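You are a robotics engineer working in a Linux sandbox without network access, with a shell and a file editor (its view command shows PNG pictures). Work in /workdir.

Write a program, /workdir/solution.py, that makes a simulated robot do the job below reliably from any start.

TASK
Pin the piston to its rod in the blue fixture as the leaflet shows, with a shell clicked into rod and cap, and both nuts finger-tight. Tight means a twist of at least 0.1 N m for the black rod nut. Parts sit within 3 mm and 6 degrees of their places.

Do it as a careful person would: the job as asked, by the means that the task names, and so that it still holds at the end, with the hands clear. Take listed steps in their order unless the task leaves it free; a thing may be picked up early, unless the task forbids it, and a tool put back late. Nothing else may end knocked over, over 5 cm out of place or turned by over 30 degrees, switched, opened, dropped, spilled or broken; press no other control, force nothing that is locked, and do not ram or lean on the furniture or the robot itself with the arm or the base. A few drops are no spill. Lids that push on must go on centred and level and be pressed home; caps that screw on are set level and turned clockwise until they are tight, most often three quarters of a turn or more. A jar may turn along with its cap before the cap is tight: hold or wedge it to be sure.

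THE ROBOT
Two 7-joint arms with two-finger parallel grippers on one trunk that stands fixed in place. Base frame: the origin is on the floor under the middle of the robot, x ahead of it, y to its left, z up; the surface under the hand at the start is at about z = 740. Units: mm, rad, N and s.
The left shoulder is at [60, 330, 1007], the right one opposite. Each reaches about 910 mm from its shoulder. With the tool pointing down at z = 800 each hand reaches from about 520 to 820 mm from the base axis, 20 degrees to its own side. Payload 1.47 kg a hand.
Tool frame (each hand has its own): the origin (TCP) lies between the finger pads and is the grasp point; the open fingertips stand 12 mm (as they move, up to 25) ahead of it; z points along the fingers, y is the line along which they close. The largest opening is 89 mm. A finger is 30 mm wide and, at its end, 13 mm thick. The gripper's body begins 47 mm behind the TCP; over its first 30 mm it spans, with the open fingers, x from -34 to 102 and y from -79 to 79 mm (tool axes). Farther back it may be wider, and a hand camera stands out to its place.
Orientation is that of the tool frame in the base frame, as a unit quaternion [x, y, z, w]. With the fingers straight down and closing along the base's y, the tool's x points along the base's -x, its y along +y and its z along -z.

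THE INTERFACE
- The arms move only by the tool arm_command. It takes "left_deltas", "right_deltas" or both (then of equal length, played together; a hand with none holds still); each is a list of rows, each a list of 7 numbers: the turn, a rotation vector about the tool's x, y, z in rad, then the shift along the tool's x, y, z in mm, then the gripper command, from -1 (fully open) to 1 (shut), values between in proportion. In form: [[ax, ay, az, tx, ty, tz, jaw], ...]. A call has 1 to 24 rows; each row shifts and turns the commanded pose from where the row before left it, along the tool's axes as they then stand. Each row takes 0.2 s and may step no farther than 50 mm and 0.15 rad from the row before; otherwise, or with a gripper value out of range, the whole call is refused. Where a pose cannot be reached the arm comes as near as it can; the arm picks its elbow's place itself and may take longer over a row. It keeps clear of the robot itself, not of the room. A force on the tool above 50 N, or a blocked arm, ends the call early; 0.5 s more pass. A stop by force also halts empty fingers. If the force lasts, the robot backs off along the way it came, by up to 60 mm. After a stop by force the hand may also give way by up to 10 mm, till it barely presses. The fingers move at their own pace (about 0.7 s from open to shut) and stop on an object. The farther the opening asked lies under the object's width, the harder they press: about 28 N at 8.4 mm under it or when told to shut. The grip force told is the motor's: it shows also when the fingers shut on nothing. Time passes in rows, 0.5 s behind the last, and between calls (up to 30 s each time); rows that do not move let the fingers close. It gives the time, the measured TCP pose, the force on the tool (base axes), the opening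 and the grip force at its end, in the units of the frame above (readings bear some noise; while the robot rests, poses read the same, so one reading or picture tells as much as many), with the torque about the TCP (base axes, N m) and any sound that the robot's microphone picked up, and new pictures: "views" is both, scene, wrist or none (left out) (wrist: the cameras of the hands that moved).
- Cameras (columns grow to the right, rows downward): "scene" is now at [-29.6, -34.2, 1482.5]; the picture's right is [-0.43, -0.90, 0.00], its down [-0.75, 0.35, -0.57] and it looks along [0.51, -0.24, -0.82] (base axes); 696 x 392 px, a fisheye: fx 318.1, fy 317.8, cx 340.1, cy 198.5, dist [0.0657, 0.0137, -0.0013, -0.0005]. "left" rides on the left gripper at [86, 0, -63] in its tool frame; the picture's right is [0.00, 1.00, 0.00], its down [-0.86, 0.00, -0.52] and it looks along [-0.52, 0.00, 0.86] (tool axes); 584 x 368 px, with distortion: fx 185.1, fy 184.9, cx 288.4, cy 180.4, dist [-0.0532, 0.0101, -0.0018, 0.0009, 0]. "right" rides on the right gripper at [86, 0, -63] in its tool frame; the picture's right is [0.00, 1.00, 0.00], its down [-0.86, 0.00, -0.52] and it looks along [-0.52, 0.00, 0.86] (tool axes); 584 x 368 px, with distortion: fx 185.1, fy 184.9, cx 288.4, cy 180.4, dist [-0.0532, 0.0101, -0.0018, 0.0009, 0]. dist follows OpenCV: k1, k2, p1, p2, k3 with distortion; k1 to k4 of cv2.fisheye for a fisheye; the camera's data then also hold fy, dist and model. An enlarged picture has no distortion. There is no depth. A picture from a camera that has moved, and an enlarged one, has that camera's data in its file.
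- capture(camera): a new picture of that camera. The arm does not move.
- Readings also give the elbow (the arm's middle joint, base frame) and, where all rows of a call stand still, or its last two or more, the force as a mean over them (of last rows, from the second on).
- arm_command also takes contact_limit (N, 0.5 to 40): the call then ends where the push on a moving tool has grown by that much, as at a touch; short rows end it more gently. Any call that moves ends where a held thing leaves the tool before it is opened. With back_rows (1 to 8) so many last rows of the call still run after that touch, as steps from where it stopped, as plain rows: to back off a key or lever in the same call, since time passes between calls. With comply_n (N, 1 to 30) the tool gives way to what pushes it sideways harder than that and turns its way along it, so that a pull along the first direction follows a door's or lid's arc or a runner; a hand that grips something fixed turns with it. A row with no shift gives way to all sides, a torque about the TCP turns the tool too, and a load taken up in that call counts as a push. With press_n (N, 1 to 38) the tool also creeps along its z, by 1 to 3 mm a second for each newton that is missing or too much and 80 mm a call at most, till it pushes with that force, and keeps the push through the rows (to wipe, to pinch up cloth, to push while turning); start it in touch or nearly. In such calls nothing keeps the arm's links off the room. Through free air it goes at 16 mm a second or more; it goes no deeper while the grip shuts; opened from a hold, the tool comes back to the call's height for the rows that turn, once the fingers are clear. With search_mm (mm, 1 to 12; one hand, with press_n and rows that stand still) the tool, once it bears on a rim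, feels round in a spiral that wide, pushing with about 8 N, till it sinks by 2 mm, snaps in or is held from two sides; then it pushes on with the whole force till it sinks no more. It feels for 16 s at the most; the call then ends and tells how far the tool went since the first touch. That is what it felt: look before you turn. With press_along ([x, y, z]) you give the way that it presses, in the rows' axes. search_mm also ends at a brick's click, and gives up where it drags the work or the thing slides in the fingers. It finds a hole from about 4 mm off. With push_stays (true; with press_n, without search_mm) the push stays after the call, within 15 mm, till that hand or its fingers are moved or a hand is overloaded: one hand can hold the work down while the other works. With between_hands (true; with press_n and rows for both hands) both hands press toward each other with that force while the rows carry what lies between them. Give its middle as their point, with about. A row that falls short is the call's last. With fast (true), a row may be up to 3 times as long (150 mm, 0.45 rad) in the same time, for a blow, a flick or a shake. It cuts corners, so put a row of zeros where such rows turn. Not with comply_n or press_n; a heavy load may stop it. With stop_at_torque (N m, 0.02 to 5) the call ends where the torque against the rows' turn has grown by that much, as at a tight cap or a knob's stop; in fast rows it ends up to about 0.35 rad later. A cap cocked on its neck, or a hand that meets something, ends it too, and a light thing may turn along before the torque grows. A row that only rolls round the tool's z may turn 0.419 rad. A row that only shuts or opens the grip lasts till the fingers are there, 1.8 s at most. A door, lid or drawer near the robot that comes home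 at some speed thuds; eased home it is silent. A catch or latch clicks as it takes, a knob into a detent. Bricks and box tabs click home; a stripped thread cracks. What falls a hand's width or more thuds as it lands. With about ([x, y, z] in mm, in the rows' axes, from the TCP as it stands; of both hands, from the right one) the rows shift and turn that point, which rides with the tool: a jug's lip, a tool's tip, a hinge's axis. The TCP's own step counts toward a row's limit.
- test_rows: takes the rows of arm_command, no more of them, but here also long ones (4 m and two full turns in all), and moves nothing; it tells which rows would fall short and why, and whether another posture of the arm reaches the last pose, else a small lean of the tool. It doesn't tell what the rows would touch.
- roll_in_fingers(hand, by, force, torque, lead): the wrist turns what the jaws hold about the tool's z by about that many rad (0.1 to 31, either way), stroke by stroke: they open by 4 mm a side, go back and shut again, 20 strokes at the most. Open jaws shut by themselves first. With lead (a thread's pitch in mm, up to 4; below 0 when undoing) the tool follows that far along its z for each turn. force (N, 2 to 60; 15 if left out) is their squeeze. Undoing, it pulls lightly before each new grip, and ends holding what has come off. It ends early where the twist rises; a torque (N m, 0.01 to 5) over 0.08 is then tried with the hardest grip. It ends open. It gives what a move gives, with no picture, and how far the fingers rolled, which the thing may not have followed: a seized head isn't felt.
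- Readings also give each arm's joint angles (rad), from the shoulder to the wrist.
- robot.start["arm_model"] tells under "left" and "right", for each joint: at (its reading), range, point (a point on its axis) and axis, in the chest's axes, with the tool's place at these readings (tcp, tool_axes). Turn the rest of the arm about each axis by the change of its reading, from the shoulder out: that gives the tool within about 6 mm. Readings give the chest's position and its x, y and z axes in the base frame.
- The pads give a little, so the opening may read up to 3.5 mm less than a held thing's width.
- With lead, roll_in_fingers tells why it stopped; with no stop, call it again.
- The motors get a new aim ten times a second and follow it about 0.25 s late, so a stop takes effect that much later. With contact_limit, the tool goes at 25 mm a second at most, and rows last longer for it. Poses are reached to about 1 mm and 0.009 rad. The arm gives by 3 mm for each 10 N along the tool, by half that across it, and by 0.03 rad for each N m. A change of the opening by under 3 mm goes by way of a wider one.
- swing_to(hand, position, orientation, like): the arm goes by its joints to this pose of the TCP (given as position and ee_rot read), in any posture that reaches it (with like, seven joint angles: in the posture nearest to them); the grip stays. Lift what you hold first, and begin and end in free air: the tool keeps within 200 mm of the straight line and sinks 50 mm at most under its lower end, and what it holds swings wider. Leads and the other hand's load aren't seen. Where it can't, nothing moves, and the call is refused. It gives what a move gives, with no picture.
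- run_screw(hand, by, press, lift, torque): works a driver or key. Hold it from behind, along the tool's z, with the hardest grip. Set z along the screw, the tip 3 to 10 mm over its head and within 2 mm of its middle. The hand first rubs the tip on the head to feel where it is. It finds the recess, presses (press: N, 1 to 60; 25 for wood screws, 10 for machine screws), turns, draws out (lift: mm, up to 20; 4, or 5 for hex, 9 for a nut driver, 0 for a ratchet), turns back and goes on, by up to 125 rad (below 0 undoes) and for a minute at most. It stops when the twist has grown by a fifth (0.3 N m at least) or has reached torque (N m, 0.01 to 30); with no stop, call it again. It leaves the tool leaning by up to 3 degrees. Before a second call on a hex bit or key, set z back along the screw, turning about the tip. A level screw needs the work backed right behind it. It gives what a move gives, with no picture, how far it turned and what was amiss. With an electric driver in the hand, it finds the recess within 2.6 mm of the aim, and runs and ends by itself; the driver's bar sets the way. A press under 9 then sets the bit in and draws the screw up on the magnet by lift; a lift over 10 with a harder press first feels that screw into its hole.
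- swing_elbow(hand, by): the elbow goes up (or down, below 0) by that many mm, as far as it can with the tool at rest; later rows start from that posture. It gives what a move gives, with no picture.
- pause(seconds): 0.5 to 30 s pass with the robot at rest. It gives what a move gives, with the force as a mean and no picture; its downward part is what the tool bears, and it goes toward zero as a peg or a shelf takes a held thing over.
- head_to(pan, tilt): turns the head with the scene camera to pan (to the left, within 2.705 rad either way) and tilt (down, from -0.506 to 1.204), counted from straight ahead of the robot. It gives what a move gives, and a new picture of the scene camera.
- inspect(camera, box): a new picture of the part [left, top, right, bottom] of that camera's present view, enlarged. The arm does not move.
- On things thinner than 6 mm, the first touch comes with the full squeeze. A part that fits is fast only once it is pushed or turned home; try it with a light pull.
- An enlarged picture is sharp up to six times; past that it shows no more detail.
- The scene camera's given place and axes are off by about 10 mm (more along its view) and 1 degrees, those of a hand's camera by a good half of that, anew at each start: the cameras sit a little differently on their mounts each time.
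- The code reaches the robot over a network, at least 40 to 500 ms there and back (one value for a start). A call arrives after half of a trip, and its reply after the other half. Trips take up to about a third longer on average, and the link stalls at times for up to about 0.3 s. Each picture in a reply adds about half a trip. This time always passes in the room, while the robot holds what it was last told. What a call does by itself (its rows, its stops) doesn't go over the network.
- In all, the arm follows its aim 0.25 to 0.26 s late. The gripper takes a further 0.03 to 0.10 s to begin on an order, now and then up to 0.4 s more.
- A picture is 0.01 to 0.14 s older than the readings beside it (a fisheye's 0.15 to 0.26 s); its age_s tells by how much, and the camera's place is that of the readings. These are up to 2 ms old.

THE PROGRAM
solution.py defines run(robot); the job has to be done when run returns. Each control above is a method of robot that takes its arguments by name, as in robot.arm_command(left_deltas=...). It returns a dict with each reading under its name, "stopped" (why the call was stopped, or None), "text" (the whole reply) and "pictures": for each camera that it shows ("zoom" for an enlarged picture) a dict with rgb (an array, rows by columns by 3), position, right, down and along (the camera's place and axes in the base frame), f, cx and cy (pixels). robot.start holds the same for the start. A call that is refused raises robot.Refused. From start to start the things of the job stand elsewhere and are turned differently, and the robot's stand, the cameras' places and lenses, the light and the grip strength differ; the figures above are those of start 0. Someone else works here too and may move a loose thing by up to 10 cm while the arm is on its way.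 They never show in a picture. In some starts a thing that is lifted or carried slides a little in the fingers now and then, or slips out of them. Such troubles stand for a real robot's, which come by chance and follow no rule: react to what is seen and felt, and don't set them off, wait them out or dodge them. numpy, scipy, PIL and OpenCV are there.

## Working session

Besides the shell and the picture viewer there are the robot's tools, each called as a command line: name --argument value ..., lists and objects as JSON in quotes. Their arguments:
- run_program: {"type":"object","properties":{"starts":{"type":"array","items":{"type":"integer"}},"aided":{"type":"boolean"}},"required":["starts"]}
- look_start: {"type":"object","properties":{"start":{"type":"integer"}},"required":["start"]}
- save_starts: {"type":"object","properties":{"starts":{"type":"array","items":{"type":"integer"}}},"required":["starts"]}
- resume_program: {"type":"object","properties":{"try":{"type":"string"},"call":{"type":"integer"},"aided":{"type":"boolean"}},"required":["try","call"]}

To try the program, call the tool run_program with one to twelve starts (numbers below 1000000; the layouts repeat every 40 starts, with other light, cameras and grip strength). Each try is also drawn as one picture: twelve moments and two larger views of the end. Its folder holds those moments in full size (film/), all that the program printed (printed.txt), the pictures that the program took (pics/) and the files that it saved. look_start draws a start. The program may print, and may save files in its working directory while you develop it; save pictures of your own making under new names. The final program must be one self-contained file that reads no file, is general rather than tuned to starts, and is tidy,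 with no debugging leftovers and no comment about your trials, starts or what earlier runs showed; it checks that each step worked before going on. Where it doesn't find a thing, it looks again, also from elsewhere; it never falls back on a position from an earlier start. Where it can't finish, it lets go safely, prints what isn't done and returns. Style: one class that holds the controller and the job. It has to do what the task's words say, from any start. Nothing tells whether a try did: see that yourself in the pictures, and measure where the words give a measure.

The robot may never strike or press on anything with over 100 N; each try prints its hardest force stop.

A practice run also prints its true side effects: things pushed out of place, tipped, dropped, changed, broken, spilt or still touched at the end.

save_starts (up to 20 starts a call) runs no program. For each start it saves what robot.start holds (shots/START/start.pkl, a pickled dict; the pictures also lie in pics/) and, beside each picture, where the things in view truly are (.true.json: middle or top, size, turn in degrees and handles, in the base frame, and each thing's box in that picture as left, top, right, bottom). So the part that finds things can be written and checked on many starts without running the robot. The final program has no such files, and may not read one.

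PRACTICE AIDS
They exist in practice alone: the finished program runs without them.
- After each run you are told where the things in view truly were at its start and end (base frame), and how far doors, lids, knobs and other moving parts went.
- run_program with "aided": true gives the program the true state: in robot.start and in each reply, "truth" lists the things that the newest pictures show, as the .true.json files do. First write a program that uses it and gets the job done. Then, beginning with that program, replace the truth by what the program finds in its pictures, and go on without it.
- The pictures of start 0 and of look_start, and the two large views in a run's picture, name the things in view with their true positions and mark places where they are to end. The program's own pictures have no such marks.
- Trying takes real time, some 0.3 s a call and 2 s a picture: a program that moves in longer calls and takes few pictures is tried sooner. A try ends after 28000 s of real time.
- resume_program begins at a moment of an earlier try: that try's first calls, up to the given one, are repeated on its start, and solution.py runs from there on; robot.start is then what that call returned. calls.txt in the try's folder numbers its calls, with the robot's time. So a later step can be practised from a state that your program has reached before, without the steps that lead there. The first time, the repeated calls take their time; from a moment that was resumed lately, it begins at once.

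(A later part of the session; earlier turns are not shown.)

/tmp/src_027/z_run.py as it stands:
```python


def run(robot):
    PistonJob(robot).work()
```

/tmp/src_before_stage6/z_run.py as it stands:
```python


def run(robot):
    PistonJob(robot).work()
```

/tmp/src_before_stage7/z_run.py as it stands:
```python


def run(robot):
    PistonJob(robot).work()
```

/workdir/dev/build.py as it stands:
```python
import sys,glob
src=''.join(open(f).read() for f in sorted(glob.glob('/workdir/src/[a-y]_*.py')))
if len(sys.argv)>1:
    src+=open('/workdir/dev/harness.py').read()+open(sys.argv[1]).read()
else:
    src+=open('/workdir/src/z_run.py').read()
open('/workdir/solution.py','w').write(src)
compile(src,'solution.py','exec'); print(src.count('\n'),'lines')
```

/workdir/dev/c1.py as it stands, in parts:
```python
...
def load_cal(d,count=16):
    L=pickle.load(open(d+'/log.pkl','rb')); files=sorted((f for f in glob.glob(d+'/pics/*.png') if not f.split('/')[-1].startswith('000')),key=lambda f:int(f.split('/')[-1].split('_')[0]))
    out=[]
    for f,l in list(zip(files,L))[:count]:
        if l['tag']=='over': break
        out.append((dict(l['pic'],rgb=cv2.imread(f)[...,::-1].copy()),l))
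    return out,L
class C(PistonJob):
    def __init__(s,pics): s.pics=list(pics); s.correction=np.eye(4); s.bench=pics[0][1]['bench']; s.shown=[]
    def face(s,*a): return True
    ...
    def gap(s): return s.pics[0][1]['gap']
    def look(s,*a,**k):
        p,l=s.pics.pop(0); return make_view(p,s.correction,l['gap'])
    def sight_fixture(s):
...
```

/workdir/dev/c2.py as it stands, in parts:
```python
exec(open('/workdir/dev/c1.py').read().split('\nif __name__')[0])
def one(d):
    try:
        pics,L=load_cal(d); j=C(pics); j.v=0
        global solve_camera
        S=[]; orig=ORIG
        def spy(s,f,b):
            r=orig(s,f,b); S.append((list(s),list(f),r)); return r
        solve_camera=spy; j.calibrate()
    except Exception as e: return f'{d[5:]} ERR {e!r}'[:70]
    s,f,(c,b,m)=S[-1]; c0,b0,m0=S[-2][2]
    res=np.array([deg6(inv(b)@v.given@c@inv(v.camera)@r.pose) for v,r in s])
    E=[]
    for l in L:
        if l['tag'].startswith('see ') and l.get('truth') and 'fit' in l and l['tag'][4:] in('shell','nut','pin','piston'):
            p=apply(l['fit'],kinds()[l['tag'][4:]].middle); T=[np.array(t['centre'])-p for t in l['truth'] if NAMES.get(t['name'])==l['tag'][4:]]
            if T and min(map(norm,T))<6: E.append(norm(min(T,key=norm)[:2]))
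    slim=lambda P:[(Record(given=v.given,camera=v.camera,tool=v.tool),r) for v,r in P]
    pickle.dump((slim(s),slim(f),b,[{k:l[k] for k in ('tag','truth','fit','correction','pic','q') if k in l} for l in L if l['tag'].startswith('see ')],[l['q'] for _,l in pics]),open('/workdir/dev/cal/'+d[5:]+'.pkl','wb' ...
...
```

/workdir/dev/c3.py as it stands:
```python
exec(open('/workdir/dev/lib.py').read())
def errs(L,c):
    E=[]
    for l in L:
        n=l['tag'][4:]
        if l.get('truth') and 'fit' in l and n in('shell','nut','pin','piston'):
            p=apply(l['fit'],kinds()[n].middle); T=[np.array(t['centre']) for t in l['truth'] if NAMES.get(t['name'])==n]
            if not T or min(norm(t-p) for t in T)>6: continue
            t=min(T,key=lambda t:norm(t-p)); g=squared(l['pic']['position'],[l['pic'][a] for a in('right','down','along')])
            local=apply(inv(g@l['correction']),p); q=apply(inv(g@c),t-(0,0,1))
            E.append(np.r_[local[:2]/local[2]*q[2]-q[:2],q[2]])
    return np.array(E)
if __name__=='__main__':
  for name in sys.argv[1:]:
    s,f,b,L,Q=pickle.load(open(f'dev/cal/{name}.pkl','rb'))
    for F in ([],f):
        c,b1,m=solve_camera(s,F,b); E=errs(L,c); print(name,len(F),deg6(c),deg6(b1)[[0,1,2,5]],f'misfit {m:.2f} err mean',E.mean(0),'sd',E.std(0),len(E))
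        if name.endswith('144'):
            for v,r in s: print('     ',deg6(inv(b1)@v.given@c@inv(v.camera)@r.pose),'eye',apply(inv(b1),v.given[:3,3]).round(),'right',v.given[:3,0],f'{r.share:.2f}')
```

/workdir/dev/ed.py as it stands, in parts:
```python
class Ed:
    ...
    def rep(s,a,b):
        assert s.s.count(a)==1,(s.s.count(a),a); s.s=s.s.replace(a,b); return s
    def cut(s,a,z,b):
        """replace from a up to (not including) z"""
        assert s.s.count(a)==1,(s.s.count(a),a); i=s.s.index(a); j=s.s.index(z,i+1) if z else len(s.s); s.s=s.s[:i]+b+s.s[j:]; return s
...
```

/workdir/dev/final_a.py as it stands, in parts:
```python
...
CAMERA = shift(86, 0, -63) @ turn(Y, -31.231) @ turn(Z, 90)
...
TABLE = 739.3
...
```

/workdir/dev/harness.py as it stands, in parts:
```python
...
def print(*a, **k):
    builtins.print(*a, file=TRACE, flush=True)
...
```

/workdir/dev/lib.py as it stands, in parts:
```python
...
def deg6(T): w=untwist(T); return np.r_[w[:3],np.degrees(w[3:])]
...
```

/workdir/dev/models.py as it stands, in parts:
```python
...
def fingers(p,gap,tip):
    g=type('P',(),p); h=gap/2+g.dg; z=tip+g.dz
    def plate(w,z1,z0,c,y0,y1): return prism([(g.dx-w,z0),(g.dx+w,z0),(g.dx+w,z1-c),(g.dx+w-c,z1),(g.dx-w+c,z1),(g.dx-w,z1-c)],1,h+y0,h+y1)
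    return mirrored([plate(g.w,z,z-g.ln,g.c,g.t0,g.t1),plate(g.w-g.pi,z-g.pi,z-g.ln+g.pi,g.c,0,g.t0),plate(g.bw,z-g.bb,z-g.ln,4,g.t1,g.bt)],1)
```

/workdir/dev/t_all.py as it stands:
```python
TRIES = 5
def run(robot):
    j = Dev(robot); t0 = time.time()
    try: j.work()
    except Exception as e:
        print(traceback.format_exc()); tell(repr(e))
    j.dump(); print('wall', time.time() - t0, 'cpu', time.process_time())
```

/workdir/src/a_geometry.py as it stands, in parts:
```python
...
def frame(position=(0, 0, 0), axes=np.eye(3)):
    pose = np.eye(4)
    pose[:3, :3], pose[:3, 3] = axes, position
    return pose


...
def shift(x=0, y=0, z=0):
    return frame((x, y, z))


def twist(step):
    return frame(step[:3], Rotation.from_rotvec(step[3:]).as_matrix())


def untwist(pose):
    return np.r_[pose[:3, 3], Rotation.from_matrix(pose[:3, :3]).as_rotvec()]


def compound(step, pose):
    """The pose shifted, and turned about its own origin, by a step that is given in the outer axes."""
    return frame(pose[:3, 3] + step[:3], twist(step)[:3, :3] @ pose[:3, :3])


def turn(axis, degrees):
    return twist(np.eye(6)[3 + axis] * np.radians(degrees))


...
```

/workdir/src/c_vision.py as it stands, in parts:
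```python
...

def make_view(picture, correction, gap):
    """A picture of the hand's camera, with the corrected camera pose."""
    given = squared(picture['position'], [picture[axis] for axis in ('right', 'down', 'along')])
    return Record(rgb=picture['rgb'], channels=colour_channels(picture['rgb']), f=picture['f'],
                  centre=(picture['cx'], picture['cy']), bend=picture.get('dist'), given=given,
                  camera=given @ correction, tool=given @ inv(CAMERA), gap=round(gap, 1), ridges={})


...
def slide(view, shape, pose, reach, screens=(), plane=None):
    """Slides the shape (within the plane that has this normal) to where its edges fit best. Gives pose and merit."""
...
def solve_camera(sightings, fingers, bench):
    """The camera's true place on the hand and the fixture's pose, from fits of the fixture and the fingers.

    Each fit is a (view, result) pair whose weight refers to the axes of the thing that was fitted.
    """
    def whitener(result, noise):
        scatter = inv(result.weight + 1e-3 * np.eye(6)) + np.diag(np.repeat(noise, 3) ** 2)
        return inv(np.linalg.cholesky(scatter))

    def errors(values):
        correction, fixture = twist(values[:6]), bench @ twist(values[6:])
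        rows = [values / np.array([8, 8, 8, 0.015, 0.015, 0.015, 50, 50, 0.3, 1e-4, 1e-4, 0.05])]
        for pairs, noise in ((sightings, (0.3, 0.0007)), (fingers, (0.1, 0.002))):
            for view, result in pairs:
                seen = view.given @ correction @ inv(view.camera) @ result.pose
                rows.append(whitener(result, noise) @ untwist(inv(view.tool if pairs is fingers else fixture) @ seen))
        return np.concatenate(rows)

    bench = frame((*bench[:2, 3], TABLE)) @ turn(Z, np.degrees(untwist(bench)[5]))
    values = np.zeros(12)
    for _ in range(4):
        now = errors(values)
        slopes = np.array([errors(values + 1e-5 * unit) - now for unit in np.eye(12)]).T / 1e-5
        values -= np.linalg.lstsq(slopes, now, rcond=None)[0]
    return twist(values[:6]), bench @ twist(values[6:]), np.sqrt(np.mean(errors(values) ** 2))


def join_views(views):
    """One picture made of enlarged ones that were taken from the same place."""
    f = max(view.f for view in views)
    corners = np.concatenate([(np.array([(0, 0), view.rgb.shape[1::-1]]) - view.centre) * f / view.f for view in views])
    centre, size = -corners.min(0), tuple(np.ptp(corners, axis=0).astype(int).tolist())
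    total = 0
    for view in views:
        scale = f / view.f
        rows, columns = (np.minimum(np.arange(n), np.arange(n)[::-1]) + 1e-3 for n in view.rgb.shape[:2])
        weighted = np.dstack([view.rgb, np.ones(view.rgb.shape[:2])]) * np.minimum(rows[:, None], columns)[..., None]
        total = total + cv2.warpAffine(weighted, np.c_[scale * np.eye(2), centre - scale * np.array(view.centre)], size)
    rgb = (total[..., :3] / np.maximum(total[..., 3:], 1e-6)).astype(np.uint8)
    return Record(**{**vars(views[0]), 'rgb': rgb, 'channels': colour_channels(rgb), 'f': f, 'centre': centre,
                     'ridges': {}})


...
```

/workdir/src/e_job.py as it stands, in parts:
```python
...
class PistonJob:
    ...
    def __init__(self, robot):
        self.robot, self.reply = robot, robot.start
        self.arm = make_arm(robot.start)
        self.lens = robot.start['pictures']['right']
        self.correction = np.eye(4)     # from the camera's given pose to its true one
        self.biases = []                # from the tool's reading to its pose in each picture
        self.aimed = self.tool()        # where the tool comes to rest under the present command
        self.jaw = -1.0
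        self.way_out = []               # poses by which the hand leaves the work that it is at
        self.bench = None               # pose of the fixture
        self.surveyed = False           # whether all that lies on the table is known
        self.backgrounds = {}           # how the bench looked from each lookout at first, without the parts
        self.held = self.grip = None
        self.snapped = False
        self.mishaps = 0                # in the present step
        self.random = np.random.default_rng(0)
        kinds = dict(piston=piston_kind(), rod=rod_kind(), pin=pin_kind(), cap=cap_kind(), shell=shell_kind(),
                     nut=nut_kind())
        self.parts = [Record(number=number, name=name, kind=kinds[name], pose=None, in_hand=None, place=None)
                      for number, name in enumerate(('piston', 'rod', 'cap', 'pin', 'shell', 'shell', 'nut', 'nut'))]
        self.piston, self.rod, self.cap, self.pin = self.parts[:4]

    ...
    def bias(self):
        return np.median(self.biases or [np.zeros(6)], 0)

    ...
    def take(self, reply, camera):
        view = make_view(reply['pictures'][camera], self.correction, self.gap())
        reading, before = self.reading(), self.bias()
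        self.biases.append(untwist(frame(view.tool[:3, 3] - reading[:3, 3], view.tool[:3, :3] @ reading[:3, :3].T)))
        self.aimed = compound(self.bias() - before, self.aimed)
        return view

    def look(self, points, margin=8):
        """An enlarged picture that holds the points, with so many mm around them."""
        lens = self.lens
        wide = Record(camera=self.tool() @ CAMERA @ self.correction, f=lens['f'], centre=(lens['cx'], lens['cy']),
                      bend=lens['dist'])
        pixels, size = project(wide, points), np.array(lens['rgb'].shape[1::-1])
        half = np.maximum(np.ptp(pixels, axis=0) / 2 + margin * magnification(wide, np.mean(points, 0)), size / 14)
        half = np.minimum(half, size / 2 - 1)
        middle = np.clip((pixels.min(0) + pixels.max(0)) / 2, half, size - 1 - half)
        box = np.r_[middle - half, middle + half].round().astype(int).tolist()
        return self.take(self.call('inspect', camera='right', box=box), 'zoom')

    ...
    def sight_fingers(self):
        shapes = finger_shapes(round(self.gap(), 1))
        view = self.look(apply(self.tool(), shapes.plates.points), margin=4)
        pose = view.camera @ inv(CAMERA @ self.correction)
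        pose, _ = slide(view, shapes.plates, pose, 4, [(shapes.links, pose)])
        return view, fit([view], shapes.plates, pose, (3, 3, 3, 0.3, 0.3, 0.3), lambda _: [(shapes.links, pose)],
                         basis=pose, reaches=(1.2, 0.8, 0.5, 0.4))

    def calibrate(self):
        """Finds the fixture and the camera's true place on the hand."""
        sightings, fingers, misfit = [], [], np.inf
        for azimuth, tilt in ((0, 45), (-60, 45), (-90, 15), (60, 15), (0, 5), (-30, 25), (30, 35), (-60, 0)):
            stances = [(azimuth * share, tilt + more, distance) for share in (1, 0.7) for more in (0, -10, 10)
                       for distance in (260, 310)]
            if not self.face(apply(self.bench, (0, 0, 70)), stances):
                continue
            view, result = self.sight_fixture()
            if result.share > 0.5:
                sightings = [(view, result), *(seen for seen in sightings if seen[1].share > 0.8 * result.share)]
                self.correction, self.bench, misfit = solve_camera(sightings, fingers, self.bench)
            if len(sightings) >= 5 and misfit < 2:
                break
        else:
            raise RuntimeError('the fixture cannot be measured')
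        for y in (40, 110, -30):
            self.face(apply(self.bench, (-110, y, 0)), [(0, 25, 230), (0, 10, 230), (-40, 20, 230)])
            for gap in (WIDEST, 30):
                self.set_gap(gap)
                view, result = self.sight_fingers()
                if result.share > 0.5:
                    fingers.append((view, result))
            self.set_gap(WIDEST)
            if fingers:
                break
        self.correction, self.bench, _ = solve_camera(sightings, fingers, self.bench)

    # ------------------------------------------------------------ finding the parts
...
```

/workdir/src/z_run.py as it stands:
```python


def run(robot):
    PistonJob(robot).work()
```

```bash
cd /workdir && cp -r src dev/src_before_mount && python3 - <<'E'
exec(open('/workdir/dev/ed.py').read())
with Ed('c_vision.py') as e:
    e.rep('''def make_view(picture, correction, gap):
    """A picture of the hand's camera, with the corrected camera pose."""''','''def make_view(picture, correction, gap, mount=CAMERA):
    """A picture of the hand's camera, with the corrected camera pose."""''')
    e.rep("tool=given @ inv(CAMERA), gap","tool=given @ inv(mount), gap")
    e.rep('''    """The camera's true place on the hand and the fixture's pose, from fits of the fixture and the fingers.
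''','''    """The camera's mount and correction, the fixture's pose and the misfit, from fits of fixture and fingers.
''')
    e.cut('''    def errors(values):
        correction, fixture = twist''','''def join_views(''','''    def unpacked(values):
        return shift(*values[:3]) @ CAMERA, twist(values[3:9]), bench @ twist(values[9:15])

    def errors(values):
        (mount, correction, fixture), bias = unpacked(values), values[15:]
        rows = [values / np.array([3, 3, 3, 8, 8, 8, 0.015, 0.015, 0.015, 50, 50, 0.3, 1e-4, 1e-4, 0.05, 2, 2, 2])]
        for pairs, noise in ((sightings, (0.3, 0.0007)), (fingers, (0.1, 0.002))):
            for view, result in pairs:
                tool, seen = view.given @ inv(mount), view.given @ correction @ inv(view.camera) @ result.pose
                rows.append(whitener(result, noise) @ untwist(inv(tool if pairs is fingers else fixture) @ seen))
                rows.append(((tool - view.reading)[:3, 3] - bias) / 0.25)
        return np.concatenate(rows)

    bench = frame((*bench[:2, 3], TABLE)) @ turn(Z, np.degrees(untwist(bench)[5]))
    values = np.zeros(18)
    for _ in range(4):
        now = errors(values)
        slopes = np.array([errors(values + 1e-5 * unit) - now for unit in np.eye(18)]).T / 1e-5
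        values -= np.linalg.lstsq(slopes, now, rcond=None)[0]
    return *unpacked(values), np.sqrt(np.mean(errors(values) ** 2))


''')
with Ed('e_job.py') as e:
    e.rep('''        self.correction = np.eye(4)     # from the camera's given pose to its true one
''','''        self.mount = CAMERA             # from the tool to the camera's given pose
        self.correction = np.eye(4)     # from the camera's given pose to its true one
''')
    e.rep('''        view = make_view(reply['pictures'][camera], self.correction, self.gap())
        reading, before = self.reading(), self.bias()
        self.biases.append(untwist(frame(view.tool[:3, 3] - reading[:3, 3], view.tool[:3, :3] @ reading[:3, :3].T)))
        self.aimed = compound(self.bias() - before, self.aimed)
        return view
''','''        view = make_view(reply['pictures'][camera], self.correction, self.gap(), self.mount)
        view.reading, before = self.reading(), self.bias()
        self.biases.append(outer_step(view.reading, view.tool))
        self.aimed = compound(self.bias() - before, self.aimed)
        return view
''')
    e.rep("Record(camera=self.tool() @ CAMERA @ self.correction, f=lens['f'], centre=(lens['cx'], lens['cy']),","Record(camera=self.tool() @ self.mount @ self.correction, f=lens['f'], centre=(lens['cx'], lens['cy']),")
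    e.rep('''        pose = view.camera @ inv(CAMERA @ self.correction)
        pose, _ = slide(view, shapes.plates, pose, 4, [(shapes.links, pose)])
''','''        pose, _ = slide(view, shapes.plates, view.tool, 4, [(shapes.links, view.tool)])
''')
    e.rep("self.correction, self.bench, misfit = solve_camera","self.mount, self.correction, self.bench, misfit = solve_camera")
    e.rep('''        self.correction, self.bench, _ = solve_camera(sightings, fingers, self.bench)
''','''        self.mount, self.correction, self.bench, _ = solve_camera(sightings, fingers, self.bench)
        self.biases = [outer_step(view.reading, view.given @ inv(self.mount)) for view, _ in sightings + fingers]
        self.aimed = self.tool()
''')
with Ed('a_geometry.py') as e:
    e.rep('''def turn(axis, degrees):''','''def outer_step(a, b):
    """The step that, compounded with one pose, gives the other."""
    return untwist(frame(b[:3, 3] - a[:3, 3], b[:3, :3] @ a[:3, :3].T))


def turn(axis, degrees):''')
s=open('dev/c1.py').read()
s=s.replace("s.correction=np.eye(4);","s.correction=np.eye(4); s.mount=CAMERA;").replace("return make_view(p,s.correction,l['gap'])","v=make_view(p,s.correction,l['gap'],s.mount); v.reading=l['reading']; return v")
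open('dev/c1.py','w').write(s)
open('dev/c5.py','w').write('''exec(open('/workdir/dev/c1.py').read().split('\\nif __name__')[0])
exec(open('/workdir/dev/c3.py').read().split('\\nif __name__')[0].split('\\n',1)[1])
def one(d):
    pics,L=load_cal(d); j=C(pics); j.v=0; j.calibrate(); L=[l for l in L if l['tag'].startswith('see ')]
    if not L or not len(errs(L,j.correction)): return None
    a,b=errs(L,L[0]['correction']).mean(0)[:2],errs(L,j.correction).mean(0)[:2]
    r=j.shown[-1]; f=deg6(inv(r[0].given@inv(j.mount))@r[0].given@j.correction@inv(r[0].camera)@r[1].pose)[:3]
    return d[5:],np.r_[(j.mount-CAMERA)[:3,3],a,b,f]
import multiprocessing as mp
with mp.get_context('fork').Pool(2) as pool: R=[x for x in pool.map(one,[d for r in sys.argv[1:] for d in sorted(glob.glob(f'runs/{r}_start*'))]) if x]
A=np.array([x[1] for x in R]); odd=norm(A[:,:3],axis=1)>0.9
for (n,x),o in zip(R,odd):
    if o: print(n,x)
print('mount xyz | old err | new err | finger res'); print('mean',A[~odd].mean(0)); print('sd  ',A[~odd].std(0)); print('max ',abs(A[~odd]).max(0),len(A))
''')
E
grep -n "CAMERA" src/*.py | cut -c1-140; awk 'length>120' src/*.py; OMP_NUM_THREADS=1 timeout 500 python3 dev/c5.py 041 039 036 038 035 034
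```

```text
src/b_models.py:5:CAMERA = shift(86, 0, -63) @ turn(Y, -31.231) @ turn(Z, 90)
src/c_vision.py:11:def make_view(picture, correction, gap, mount=CAMERA):
src/c_vision.py:169:        return shift(*values[:3]) @ CAMERA, twist(values[3:9]), bench @ twist(values[9:15])
src/e_job.py:46:        self.mount = CAMERA             # from the tool to the camera's given pose
src/e_job.py:357:        poses = np.array([frame(point, (hand_axes(azimuth, tilt) @ CAMERA)[:3, :3]) @ shift(z=-distance) @ inv(CAMERA)
src/f_handling.py:187:            far = [frame(depth * CAMERA[:3, Z]) @ turn(Y, angle)
041_start144 [ 2.33  0.04  1.24  0.77 -1.84  0.75  0.14 -0.07  0.03  0.05]
039_start115 [ 0.47  0.04  1.07  0.75 -0.    0.71  0.76 -0.29  0.04  0.38]
039_start119 [-1.12 -0.17  2.52 -0.39  0.23 -0.31  0.14 -0.49  0.02  0.65]
039_start123 [ 0.43 -0.12 -1.18  0.86 -0.02  0.93  0.18  0.24  0.   -1.16]
mount xyz | old err | new err | finger res
mean [ 0.1   0.04  0.13 -0.01  0.06 -0.04  0.18 -0.08  0.02  0.16]
sd   [0.2  0.13 0.25 0.42 0.36 0.45 0.41 0.27 0.03 0.32]
max  [0.64 0.32 0.67 0.79 0.86 0.96 1.1  0.62 0.08 0.82] 62
```

```bash
cd /workdir && python3 dev/build.py && python3 -m py_compile solution.py && wc solution.py && ls runs | tail -5 && grep -n "mount" src/*.py
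```

```text
2321 lines
  2321  14954 124978 solution.py
041_start140
041_start141
041_start142
041_start143
041_start144
src/c_vision.py:11:def make_view(picture, correction, gap, mount=CAMERA):
src/c_vision.py:16:                  camera=given @ correction, tool=given @ inv(mount), gap=round(gap, 1), ridges={})
src/c_vision.py:160:    """The camera's mount and correction, the fixture's pose and the misfit, from fits of fixture and fingers.
src/c_vision.py:172:        (mount, correction, fixture), bias = unpacked(values), values[15:]
src/c_vision.py:176:                tool, seen = view.given @ inv(mount), view.given @ correction @ inv(view.camera) @ result.pose
src/e_job.py:46:        self.mount = CAMERA             # from the tool to the camera's given pose
src/e_job.py:337:        view = make_view(reply['pictures'][camera], self.correction, self.gap(), self.mount)
src/e_job.py:346:        wide = Record(camera=self.tool() @ self.mount @ self.correction, f=lens['f'], centre=(lens['cx'], lens['cy']),
src/e_job.py:426:                self.mount, self.correction, self.bench, misfit = solve_camera(sightings, fingers, self.bench)
src/e_job.py:441:        self.mount, self.correction, self.bench, _ = solve_camera(sightings, fingers, self.bench)
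src/e_job.py:442:        self.biases = [outer_step(view.reading, view.given @ inv(self.mount)) for view, _ in sightings + fingers]
```

```bash
cd /workdir && sed -n 1,25p src/c_vision.py && sed -n 140,215p src/c_vision.py && sed -n 325,475p src/e_job.py
```

```text
# ---------------------------------------------------------------- pictures

def colour_channels(rgb):
    """Brightness, redness and yellowness, on scales that make differences independent of the exposure."""
    light = np.log(cv2.GaussianBlur(rgb.astype(np.float32), (0, 0), 0.8) + 20)
    return np.dstack([light.mean(2), 2 * (light[..., 0] - light[..., 1]), 2 * (light[..., 1] - light[..., 2])])


def make_view(picture, correction, gap, mount=CAMERA):
    """A picture of the hand's camera, with the corrected camera pose."""
    given = squared(picture['position'], [picture[axis] for axis in ('right', 'down', 'along')])
    return Record(rgb=picture['rgb'], channels=colour_channels(picture['rgb']), f=picture['f'],
                  centre=(picture['cx'], picture['cy']), bend=picture.get('dist'), given=given,
                  camera=given @ correction, tool=given @ inv(mount), gap=round(gap, 1), ridges={})


def project(view, points):
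    local = apply(inv(view.camera), points)
    flat = local[..., :2] / np.maximum(local[..., 2:], 1e-3)
    if view.bend is not None:
        square = np.minimum((flat ** 2).sum(-1, keepdims=True), 9)
        flat = flat * (1 + view.bend[0] * square + view.bend[1] * square ** 2)
    return flat * view.f + view.centre
                        weight=weighted @ slopes)
    return result


def find_mat(view):
    """Where the fixture stands, judged by the red mat; None if no mat shows."""
    cell, rim = 4, 8
    xs, ys = np.arange(100, 1000, cell), np.arange(-900, 300, cell)
    points = np.stack(np.broadcast_arrays(xs[:, None], ys, TABLE), -1)
    pixels = project(view, points)
    light, red, _ = np.moveaxis(sample(view.channels, pixels), -1, 0)
    votes = np.where(red > 0.4, 1, -1) * (inside(view, pixels) & (light > np.log(55)))
    mat = np.ones(((MAT[1] - MAT[0]) // cell, (MAT[3] - MAT[2]) // cell))
    pattern = np.pad(mat, rim, constant_values=-1).astype(np.float32)
    merit = cv2.matchTemplate(votes.astype(np.float32), pattern, cv2.TM_CCORR)
    i, j = np.unravel_index(merit.argmax(), merit.shape)
    return shift(xs[i + rim] - MAT[0], ys[j + rim] - MAT[2], TABLE) if merit.max() > 0.35 * mat.size else None


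def solve_camera(sightings, fingers, bench):
    """The camera's mount and correction, the fixture's pose and the misfit, from fits of fixture and fingers.

    Each fit is a (view, result) pair whose weight refers to the axes of the thing that was fitted.
    """
    def whitener(result, noise):
        scatter = inv(result.weight + 1e-3 * np.eye(6)) + np.diag(np.repeat(noise, 3) ** 2)
        return inv(np.linalg.cholesky(scatter))

    def unpacked(values):
        return shift(*values[:3]) @ CAMERA, twist(values[3:9]), bench @ twist(values[9:15])

    def errors(values):
        (mount, correction, fixture), bias = unpacked(values), values[15:]
        rows = [values / np.array([3, 3, 3, 8, 8, 8, 0.015, 0.015, 0.015, 50, 50, 0.3, 1e-4, 1e-4, 0.05, 2, 2, 2])]
        for pairs, noise in ((sightings, (0.3, 0.0007)), (fingers, (0.1, 0.002))):
            for view, result in pairs:
                tool, seen = view.given @ inv(mount), view.given @ correction @ inv(view.camera) @ result.pose
                rows.append(whitener(result, noise) @ untwist(inv(tool if pairs is fingers else fixture) @ seen))
                rows.append(((tool - view.reading)[:3, 3] - bias) / 0.25)
        return np.concatenate(rows)

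    bench = frame((*bench[:2, 3], TABLE)) @ turn(Z, np.degrees(untwist(bench)[5]))
    values = np.zeros(18)
    for _ in range(4):
        now = errors(values)
        slopes = np.array([errors(values + 1e-5 * unit) - now for unit in np.eye(18)]).T / 1e-5
        values -= np.linalg.lstsq(slopes, now, rcond=None)[0]
    return *unpacked(values), np.sqrt(np.mean(errors(values) ** 2))


def join_views(views):
    """One picture made of enlarged ones that were taken from the same place."""
    f = max(view.f for view in views)
    corners = np.concatenate([(np.array([(0, 0), view.rgb.shape[1::-1]]) - view.centre) * f / view.f for view in views])
    centre, size = -corners.min(0), tuple(np.ptp(corners, axis=0).astype(int).tolist())
    total = 0
    for view in views:
        scale = f / view.f
        rows, columns = (np.minimum(np.arange(n), np.arange(n)[::-1]) + 1e-3 for n in view.rgb.shape[:2])
        weighted = np.dstack([view.rgb, np.ones(view.rgb.shape[:2])]) * np.minimum(rows[:, None], columns)[..., None]
        total = total + cv2.warpAffine(weighted, np.c_[scale * np.eye(2), centre - scale * np.array(view.centre)], size)
    rgb = (total[..., :3] / np.maximum(total[..., 3:], 1e-6)).astype(np.uint8)
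    return Record(**{**vars(views[0]), 'rgb': rgb, 'channels': colour_channels(rgb), 'f': f, 'centre': centre,
                     'ridges': {}})


def silhouette(view, shape, pose, grow):
    """A window of the picture, the pixels in it that the shape covers, and these grown by so many pixels."""
    pixels = np.round(project(view, apply(pose, shape.points))).astype(np.int32)
    low = np.clip(pixels.min(0) - grow, 0, np.array(view.rgb.shape[1::-1]) - 1)
    high = np.clip(pixels.max(0) + grow + 1, low + 1, view.rgb.shape[1::-1])
    mask = np.zeros((high - low)[::-1], np.uint8)
    for corners in (pixels - low).astype(np.int32)[shape.faces]:
        cv2.fillConvexPoly(mask, corners, 1)
    return np.s_[low[1]:high[1], low[0]:high[0]], mask > 0, cv2.dilate(mask, np.ones((2 * grow + 1,) * 2)) > 0

                return
            if offset(self.tool(), out)[0] > 4:
                self.move(out, step=step)
            self.swing(*postures)
            if max(offset(self.tool(), target)) > 4:
                self.move(target, step=step)
            return
        raise RuntimeError('no clear way leads there')

    # ------------------------------------------------------------ looking

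    def take(self, reply, camera):
        view = make_view(reply['pictures'][camera], self.correction, self.gap(), self.mount)
        view.reading, before = self.reading(), self.bias()
        self.biases.append(outer_step(view.reading, view.tool))
        self.aimed = compound(self.bias() - before, self.aimed)
        return view

    def look(self, points, margin=8):
        """An enlarged picture that holds the points, with so many mm around them."""
        lens = self.lens
        wide = Record(camera=self.tool() @ self.mount @ self.correction, f=lens['f'], centre=(lens['cx'], lens['cy']),
                      bend=lens['dist'])
        pixels, size = project(wide, points), np.array(lens['rgb'].shape[1::-1])
        half = np.maximum(np.ptp(pixels, axis=0) / 2 + margin * magnification(wide, np.mean(points, 0)), size / 14)
        half = np.minimum(half, size / 2 - 1)
        middle = np.clip((pixels.min(0) + pixels.max(0)) / 2, half, size - 1 - half)
        box = np.r_[middle - half, middle + half].round().astype(int).tolist()
        return self.take(self.call('inspect', camera='right', box=box), 'zoom')

    def face(self, point, stances):
        """Points the camera at a place from the first easy one of the (azimuth, tilt, distance) stances."""
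        poses = np.array([frame(point, (hand_axes(azimuth, tilt) @ CAMERA)[:3, :3]) @ shift(z=-distance) @ inv(CAMERA)
                          for azimuth, tilt, distance in stances])
        fixed = self.obstacles()
        cost, joints = best_postures(self.arm, poses[:, None], fixed, self.joints())
        cost += 0.3 * np.arange(len(poses))
        cost[clearance(poses, self.hand_and_load(), fixed) < 19] = np.inf
        if np.isfinite(cost.min()):
            self.travel(poses[cost.argmin()], joints[cost.argmin()])
        return np.isfinite(cost.min())

    def screens(self, view, without=()):
        """What may hide a part in this view."""
        things = [(finger_shapes(view.gap).whole, view.tool), (FIXTURE.shape, self.bench),
                  (PIN_HOLDER.shape, self.bench @ HOLDER)]
        for part in self.parts:
            pose = view.tool @ part.in_hand if part is self.held else part.pose
            if pose is not None and part not in without:
                things.append((part.kind.shape, pose))
        return things

    # ------------------------------------------------------------ getting ready

    def park_left_arm(self):
        start = self.reading('left')
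        for _ in range(2):
            way = densify(np.array([[self.reading('left'), frame(PARKED[:3, 3], start[:3, :3])]]), 45)[0]
            self.send(rows_along(way, -1.0), hand='left')
            if self.reading('left')[Y, 3] > PARKED[Y, 3] - 30:
                return
        raise RuntimeError('the left arm does not get out of the way')

    def find_bench(self):
        view = make_view(self.lens, self.correction, WIDEST)
        for x, y in ((0, 0), (60, 60), (-60, 60), (0, 60)):
            if x or y:
                self.move(shift(x, y) @ self.tool())
                view = self.take(self.call('capture', camera='right'), 'right')
            self.bench = find_mat(view)
            if self.bench is not None:
                return
        raise RuntimeError('the mat with the fixture is not to be seen')

    def sight_fixture(self):
        """Fits the fixture, wherever the camera's error puts it in the picture."""
        view = self.look(apply(self.bench, FIXTURE.shape.points), margin=22)
        screens = [(finger_shapes(view.gap).whole, view.tool)]
        pose, _ = slide(view, FIXTURE.shape, self.bench, 35, screens)
        result = fit([view], FIXTURE.shape, pose, (15, 15, 15, 2, 2, 2), lambda _: screens, basis=pose,
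                     reaches=(5, 3.5, 2.5, 1.6, 1, 0.7))
        return view, result

    def sight_fingers(self):
        shapes = finger_shapes(round(self.gap(), 1))
        view = self.look(apply(self.tool(), shapes.plates.points), margin=4)
        pose, _ = slide(view, shapes.plates, view.tool, 4, [(shapes.links, view.tool)])
        return view, fit([view], shapes.plates, pose, (3, 3, 3, 0.3, 0.3, 0.3), lambda _: [(shapes.links, pose)],
                         basis=pose, reaches=(1.2, 0.8, 0.5, 0.4))

    def calibrate(self):
        """Finds the fixture and the camera's true place on the hand."""
        sightings, fingers, misfit = [], [], np.inf
        for azimuth, tilt in ((0, 45), (-60, 45), (-90, 15), (60, 15), (0, 5), (-30, 25), (30, 35), (-60, 0)):
            stances = [(azimuth * share, tilt + more, distance) for share in (1, 0.7) for more in (0, -10, 10)
                       for distance in (260, 310)]
            if not self.face(apply(self.bench, (0, 0, 70)), stances):
                continue
            view, result = self.sight_fixture()
            if result.share > 0.5:
                sightings = [(view, result), *(seen for seen in sightings if seen[1].share > 0.8 * result.share)]
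                self.mount, self.correction, self.bench, misfit = solve_camera(sightings, fingers, self.bench)
            if len(sightings) >= 5 and misfit < 2:
                break
        else:
            raise RuntimeError('the fixture cannot be measured')
        for y in (40, 110, -30):
            self.face(apply(self.bench, (-110, y, 0)), [(0, 25, 230), (0, 10, 230), (-40, 20, 230)])
            for gap in (WIDEST, 30):
                self.set_gap(gap)
                view, result = self.sight_fingers()
                if result.share > 0.5:
                    fingers.append((view, result))
            self.set_gap(WIDEST)
            if fingers:
                break
        self.mount, self.correction, self.bench, _ = solve_camera(sightings, fingers, self.bench)
        self.biases = [outer_step(view.reading, view.given @ inv(self.mount)) for view, _ in sightings + fingers]
        self.aimed = self.tool()

    # ------------------------------------------------------------ finding the parts

    def find_parts(self, view, wanted, doubt=0.25):
        """Checks that the wanted parts lie where they were, and searches the view for those that do not.

        Fits in which a part is not right side up lose the share doubt of their merit. Gives each part that was
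        searched for with its likeliest fit, whether or not that was good enough.
        """
        lining = self.placed('cap')
        maps, screens = colour_maps(view, self.bench), self.screens(view, without=[*wanted, lining])
        if lining:
            maps['steel'] = maps['both']
        holder = screens.pop(2)
        for shape, pose in screens:
            blank_out(maps, view, shape, pose)
        fixed, level = gather(self.furniture()), self.bench[Z, 3]

        def accept(part, results, enough=1.1):
            best = max(results, key=lambda result: result.merit, default=None)
            good = best and (best.share > enough or best.share > 0.6 and best.merit > 0.35)
            part.pose = settled(part.kind, best.pose, level) if good else None
            if good:
                screens.append((part.kind.shape, part.pose))
                blank_out(maps, view, *screens[-1])

        screens.append(holder)
        for part in wanted:
            last = self.bench @ PIN_REST if part.pose is None and part.name == 'pin' else part.pose
            accept(part, [] if last is None else [judge(view, part.kind, last, maps, screens)], enough=0.78)
        blank_out(maps, view, *holder)
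        hints = []
```

```bash
cd /workdir && cat src/h_whole.py src/z_run.py && cat dev/c5.py && nproc
```

```text
    # ------------------------------------------------------------ the whole job

    def get_ready(self):
        self.find_bench()
        self.park_left_arm()
        self.calibrate()

    def tidy_up(self):
        """Looks round, and lays parts that have fallen onto something back on the mat, the topmost first."""
        for _ in range(3):
            strays = sorted(self.survey(), key=lambda part: -apply(part.pose, part.kind.middle)[Z])
            if not any(part.pose is not None and self.clear_away(part, nested=False) for part in strays):
                return

    def attempt(self, step):
        """Tries a step until it works, freeing the hand and looking round again after each mishap."""
        for self.mishaps in range(TRIES):
            try:
                if step != self.get_ready:
                    self.recover()
                    self.tidy_up()
                step()
                return True
            except Exception as trouble:
                print(f'Trouble: {trouble}.')
                self.distrust_grip()
        return False

    def stand_clear(self):
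        """Lets go of what is still held and lifts the hand well away from the work."""
        for _ in range(3):
            try:
                self.recover()
                self.overlook(*LOOKOUTS[0])
                return
            except Exception as trouble:
                print(f'Trouble: {trouble}.')
        self.held = None
        self.set_gap(WIDEST)

    def work(self):
        steps = {'finding the fixture': self.get_ready, 'making room': self.make_room,
                 'seating the piston': self.seat_piston,
                 'hanging the rod': self.seat_rod, 'setting the pin in': self.seat_pin,
                 'pushing the pin home': self.push_pin, "clicking in the rod's shell": self.line_rod,
                 "clicking in the cap's shell": self.line_cap, 'fitting the cap': self.seat_cap,
                 'tightening the left nut': lambda: self.screw_nut('left'),
                 'tightening the right nut': lambda: self.screw_nut('right'),
                 'checking the left nut': lambda: self.screw_nut('left')}
        left = list(steps)
        while left and self.attempt(steps[left[0]]):
            left.pop(0)
        if self.bench is not None:
            self.stand_clear()
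        print(f"Not done: {', '.join(left)}." if left else 'The job is done.')


def run(robot):
    PistonJob(robot).work()
exec(open('/workdir/dev/c1.py').read().split('\nif __name__')[0])
exec(open('/workdir/dev/c3.py').read().split('\nif __name__')[0].split('\n',1)[1])
def one(d):
    pics,L=load_cal(d); j=C(pics); j.v=0; j.calibrate(); L=[l for l in L if l['tag'].startswith('see ')]
    if not L or not len(errs(L,j.correction)): return None
    a,b=errs(L,L[0]['correction']).mean(0)[:2],errs(L,j.correction).mean(0)[:2]
    r=j.shown[-1]; f=deg6(inv(r[0].given@inv(j.mount))@r[0].given@j.correction@inv(r[0].camera)@r[1].pose)[:3]
    return d[5:],np.r_[(j.mount-CAMERA)[:3,3],a,b,f]
import multiprocessing as mp
with mp.get_context('fork').Pool(2) as pool: R=[x for x in pool.map(one,[d for r in sys.argv[1:] for d in sorted(glob.glob(f'runs/{r}_start*'))]) if x]
A=np.array([x[1] for x in R]); odd=norm(A[:,:3],axis=1)>0.9
for (n,x),o in zip(R,odd):
    if o: print(n,x)
print('mount xyz | old err | new err | finger res'); print('mean',A[~odd].mean(0)); print('sd  ',A[~odd].std(0)); print('max ',abs(A[~odd]).max(0),len(A))
2
```

```bash
cd /workdir && cp src/c_vision.py /tmp/c_vision.keep && for w in 0.25 0.5; do sed "s#- bias) / 0.25)#- bias) / $w)#" /tmp/c_vision.keep > src/c_vision.py; python3 dev/build.py dev/t_all.py >/dev/null; echo == $w; OMP_NUM_THREADS=1 timeout 280 python3 dev/c5.py 041 039 036; done; cp /tmp/c_vision.keep src/c_vision.py; python3 dev/build.py
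```

```text
== 0.25
041_start144 [ 2.33  0.04  1.24  0.77 -1.84  0.75  0.14 -0.07  0.03  0.05]
039_start115 [ 0.47  0.04  1.07  0.75 -0.    0.71  0.76 -0.29  0.04  0.38]
039_start119 [-1.12 -0.17  2.52 -0.39  0.23 -0.31  0.14 -0.49  0.02  0.65]
039_start123 [ 0.43 -0.12 -1.18  0.86 -0.02  0.93  0.18  0.24  0.   -1.16]
mount xyz | old err | new err | finger res
mean [ 0.08  0.06  0.16 -0.03  0.12 -0.08  0.23 -0.12  0.03  0.21]
sd   [0.2  0.12 0.24 0.47 0.32 0.51 0.34 0.28 0.02 0.31]
max  [0.64 0.32 0.65 0.79 0.65 0.96 0.76 0.62 0.07 0.76] 34
== 0.5
041_start144 [ 2.32  0.    1.28  0.77 -1.84  0.78  0.15 -0.07  0.03  0.05]
039_start115 [ 0.39  0.    1.18  0.75 -0.    0.74  0.76 -0.3   0.04  0.39]
039_start119 [-1.31 -0.21  2.69 -0.39  0.23 -0.28  0.1  -0.52  0.01  0.69]
039_start123 [ 0.1  -0.13 -1.03  0.86 -0.02  0.93  0.01  0.19  0.   -1.08]
mount xyz | old err | new err | finger res
mean [-0.05  0.05  0.21 -0.03  0.12 -0.07  0.18 -0.14  0.02  0.22]
sd   [0.22 0.12 0.22 0.47 0.32 0.5  0.34 0.27 0.02 0.31]
max  [0.52 0.34 0.65 0.79 0.65 1.   0.77 0.62 0.07 0.79] 34
2321 lines
```

```bash
cd /workdir && diff /tmp/c_vision.keep src/c_vision.py && python3 dev/build.py && python3 -m py_compile solution.py && cp solution.py dev/final_b.py && tail -5 solution.py && grep -n "open(\|truth\|trace" solution.py | head
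```

```text
2321 lines
        print(f"Not done: {', '.join(left)}." if left else 'The job is done.')


def run(robot):
    PistonJob(robot).work()
851:def traced(sheet, lines, edges, poses):
888:            merit = total / len(skin) + sum(traced(sheet, sheet.lines[int(spread < 0.12)], edges, poses)
```

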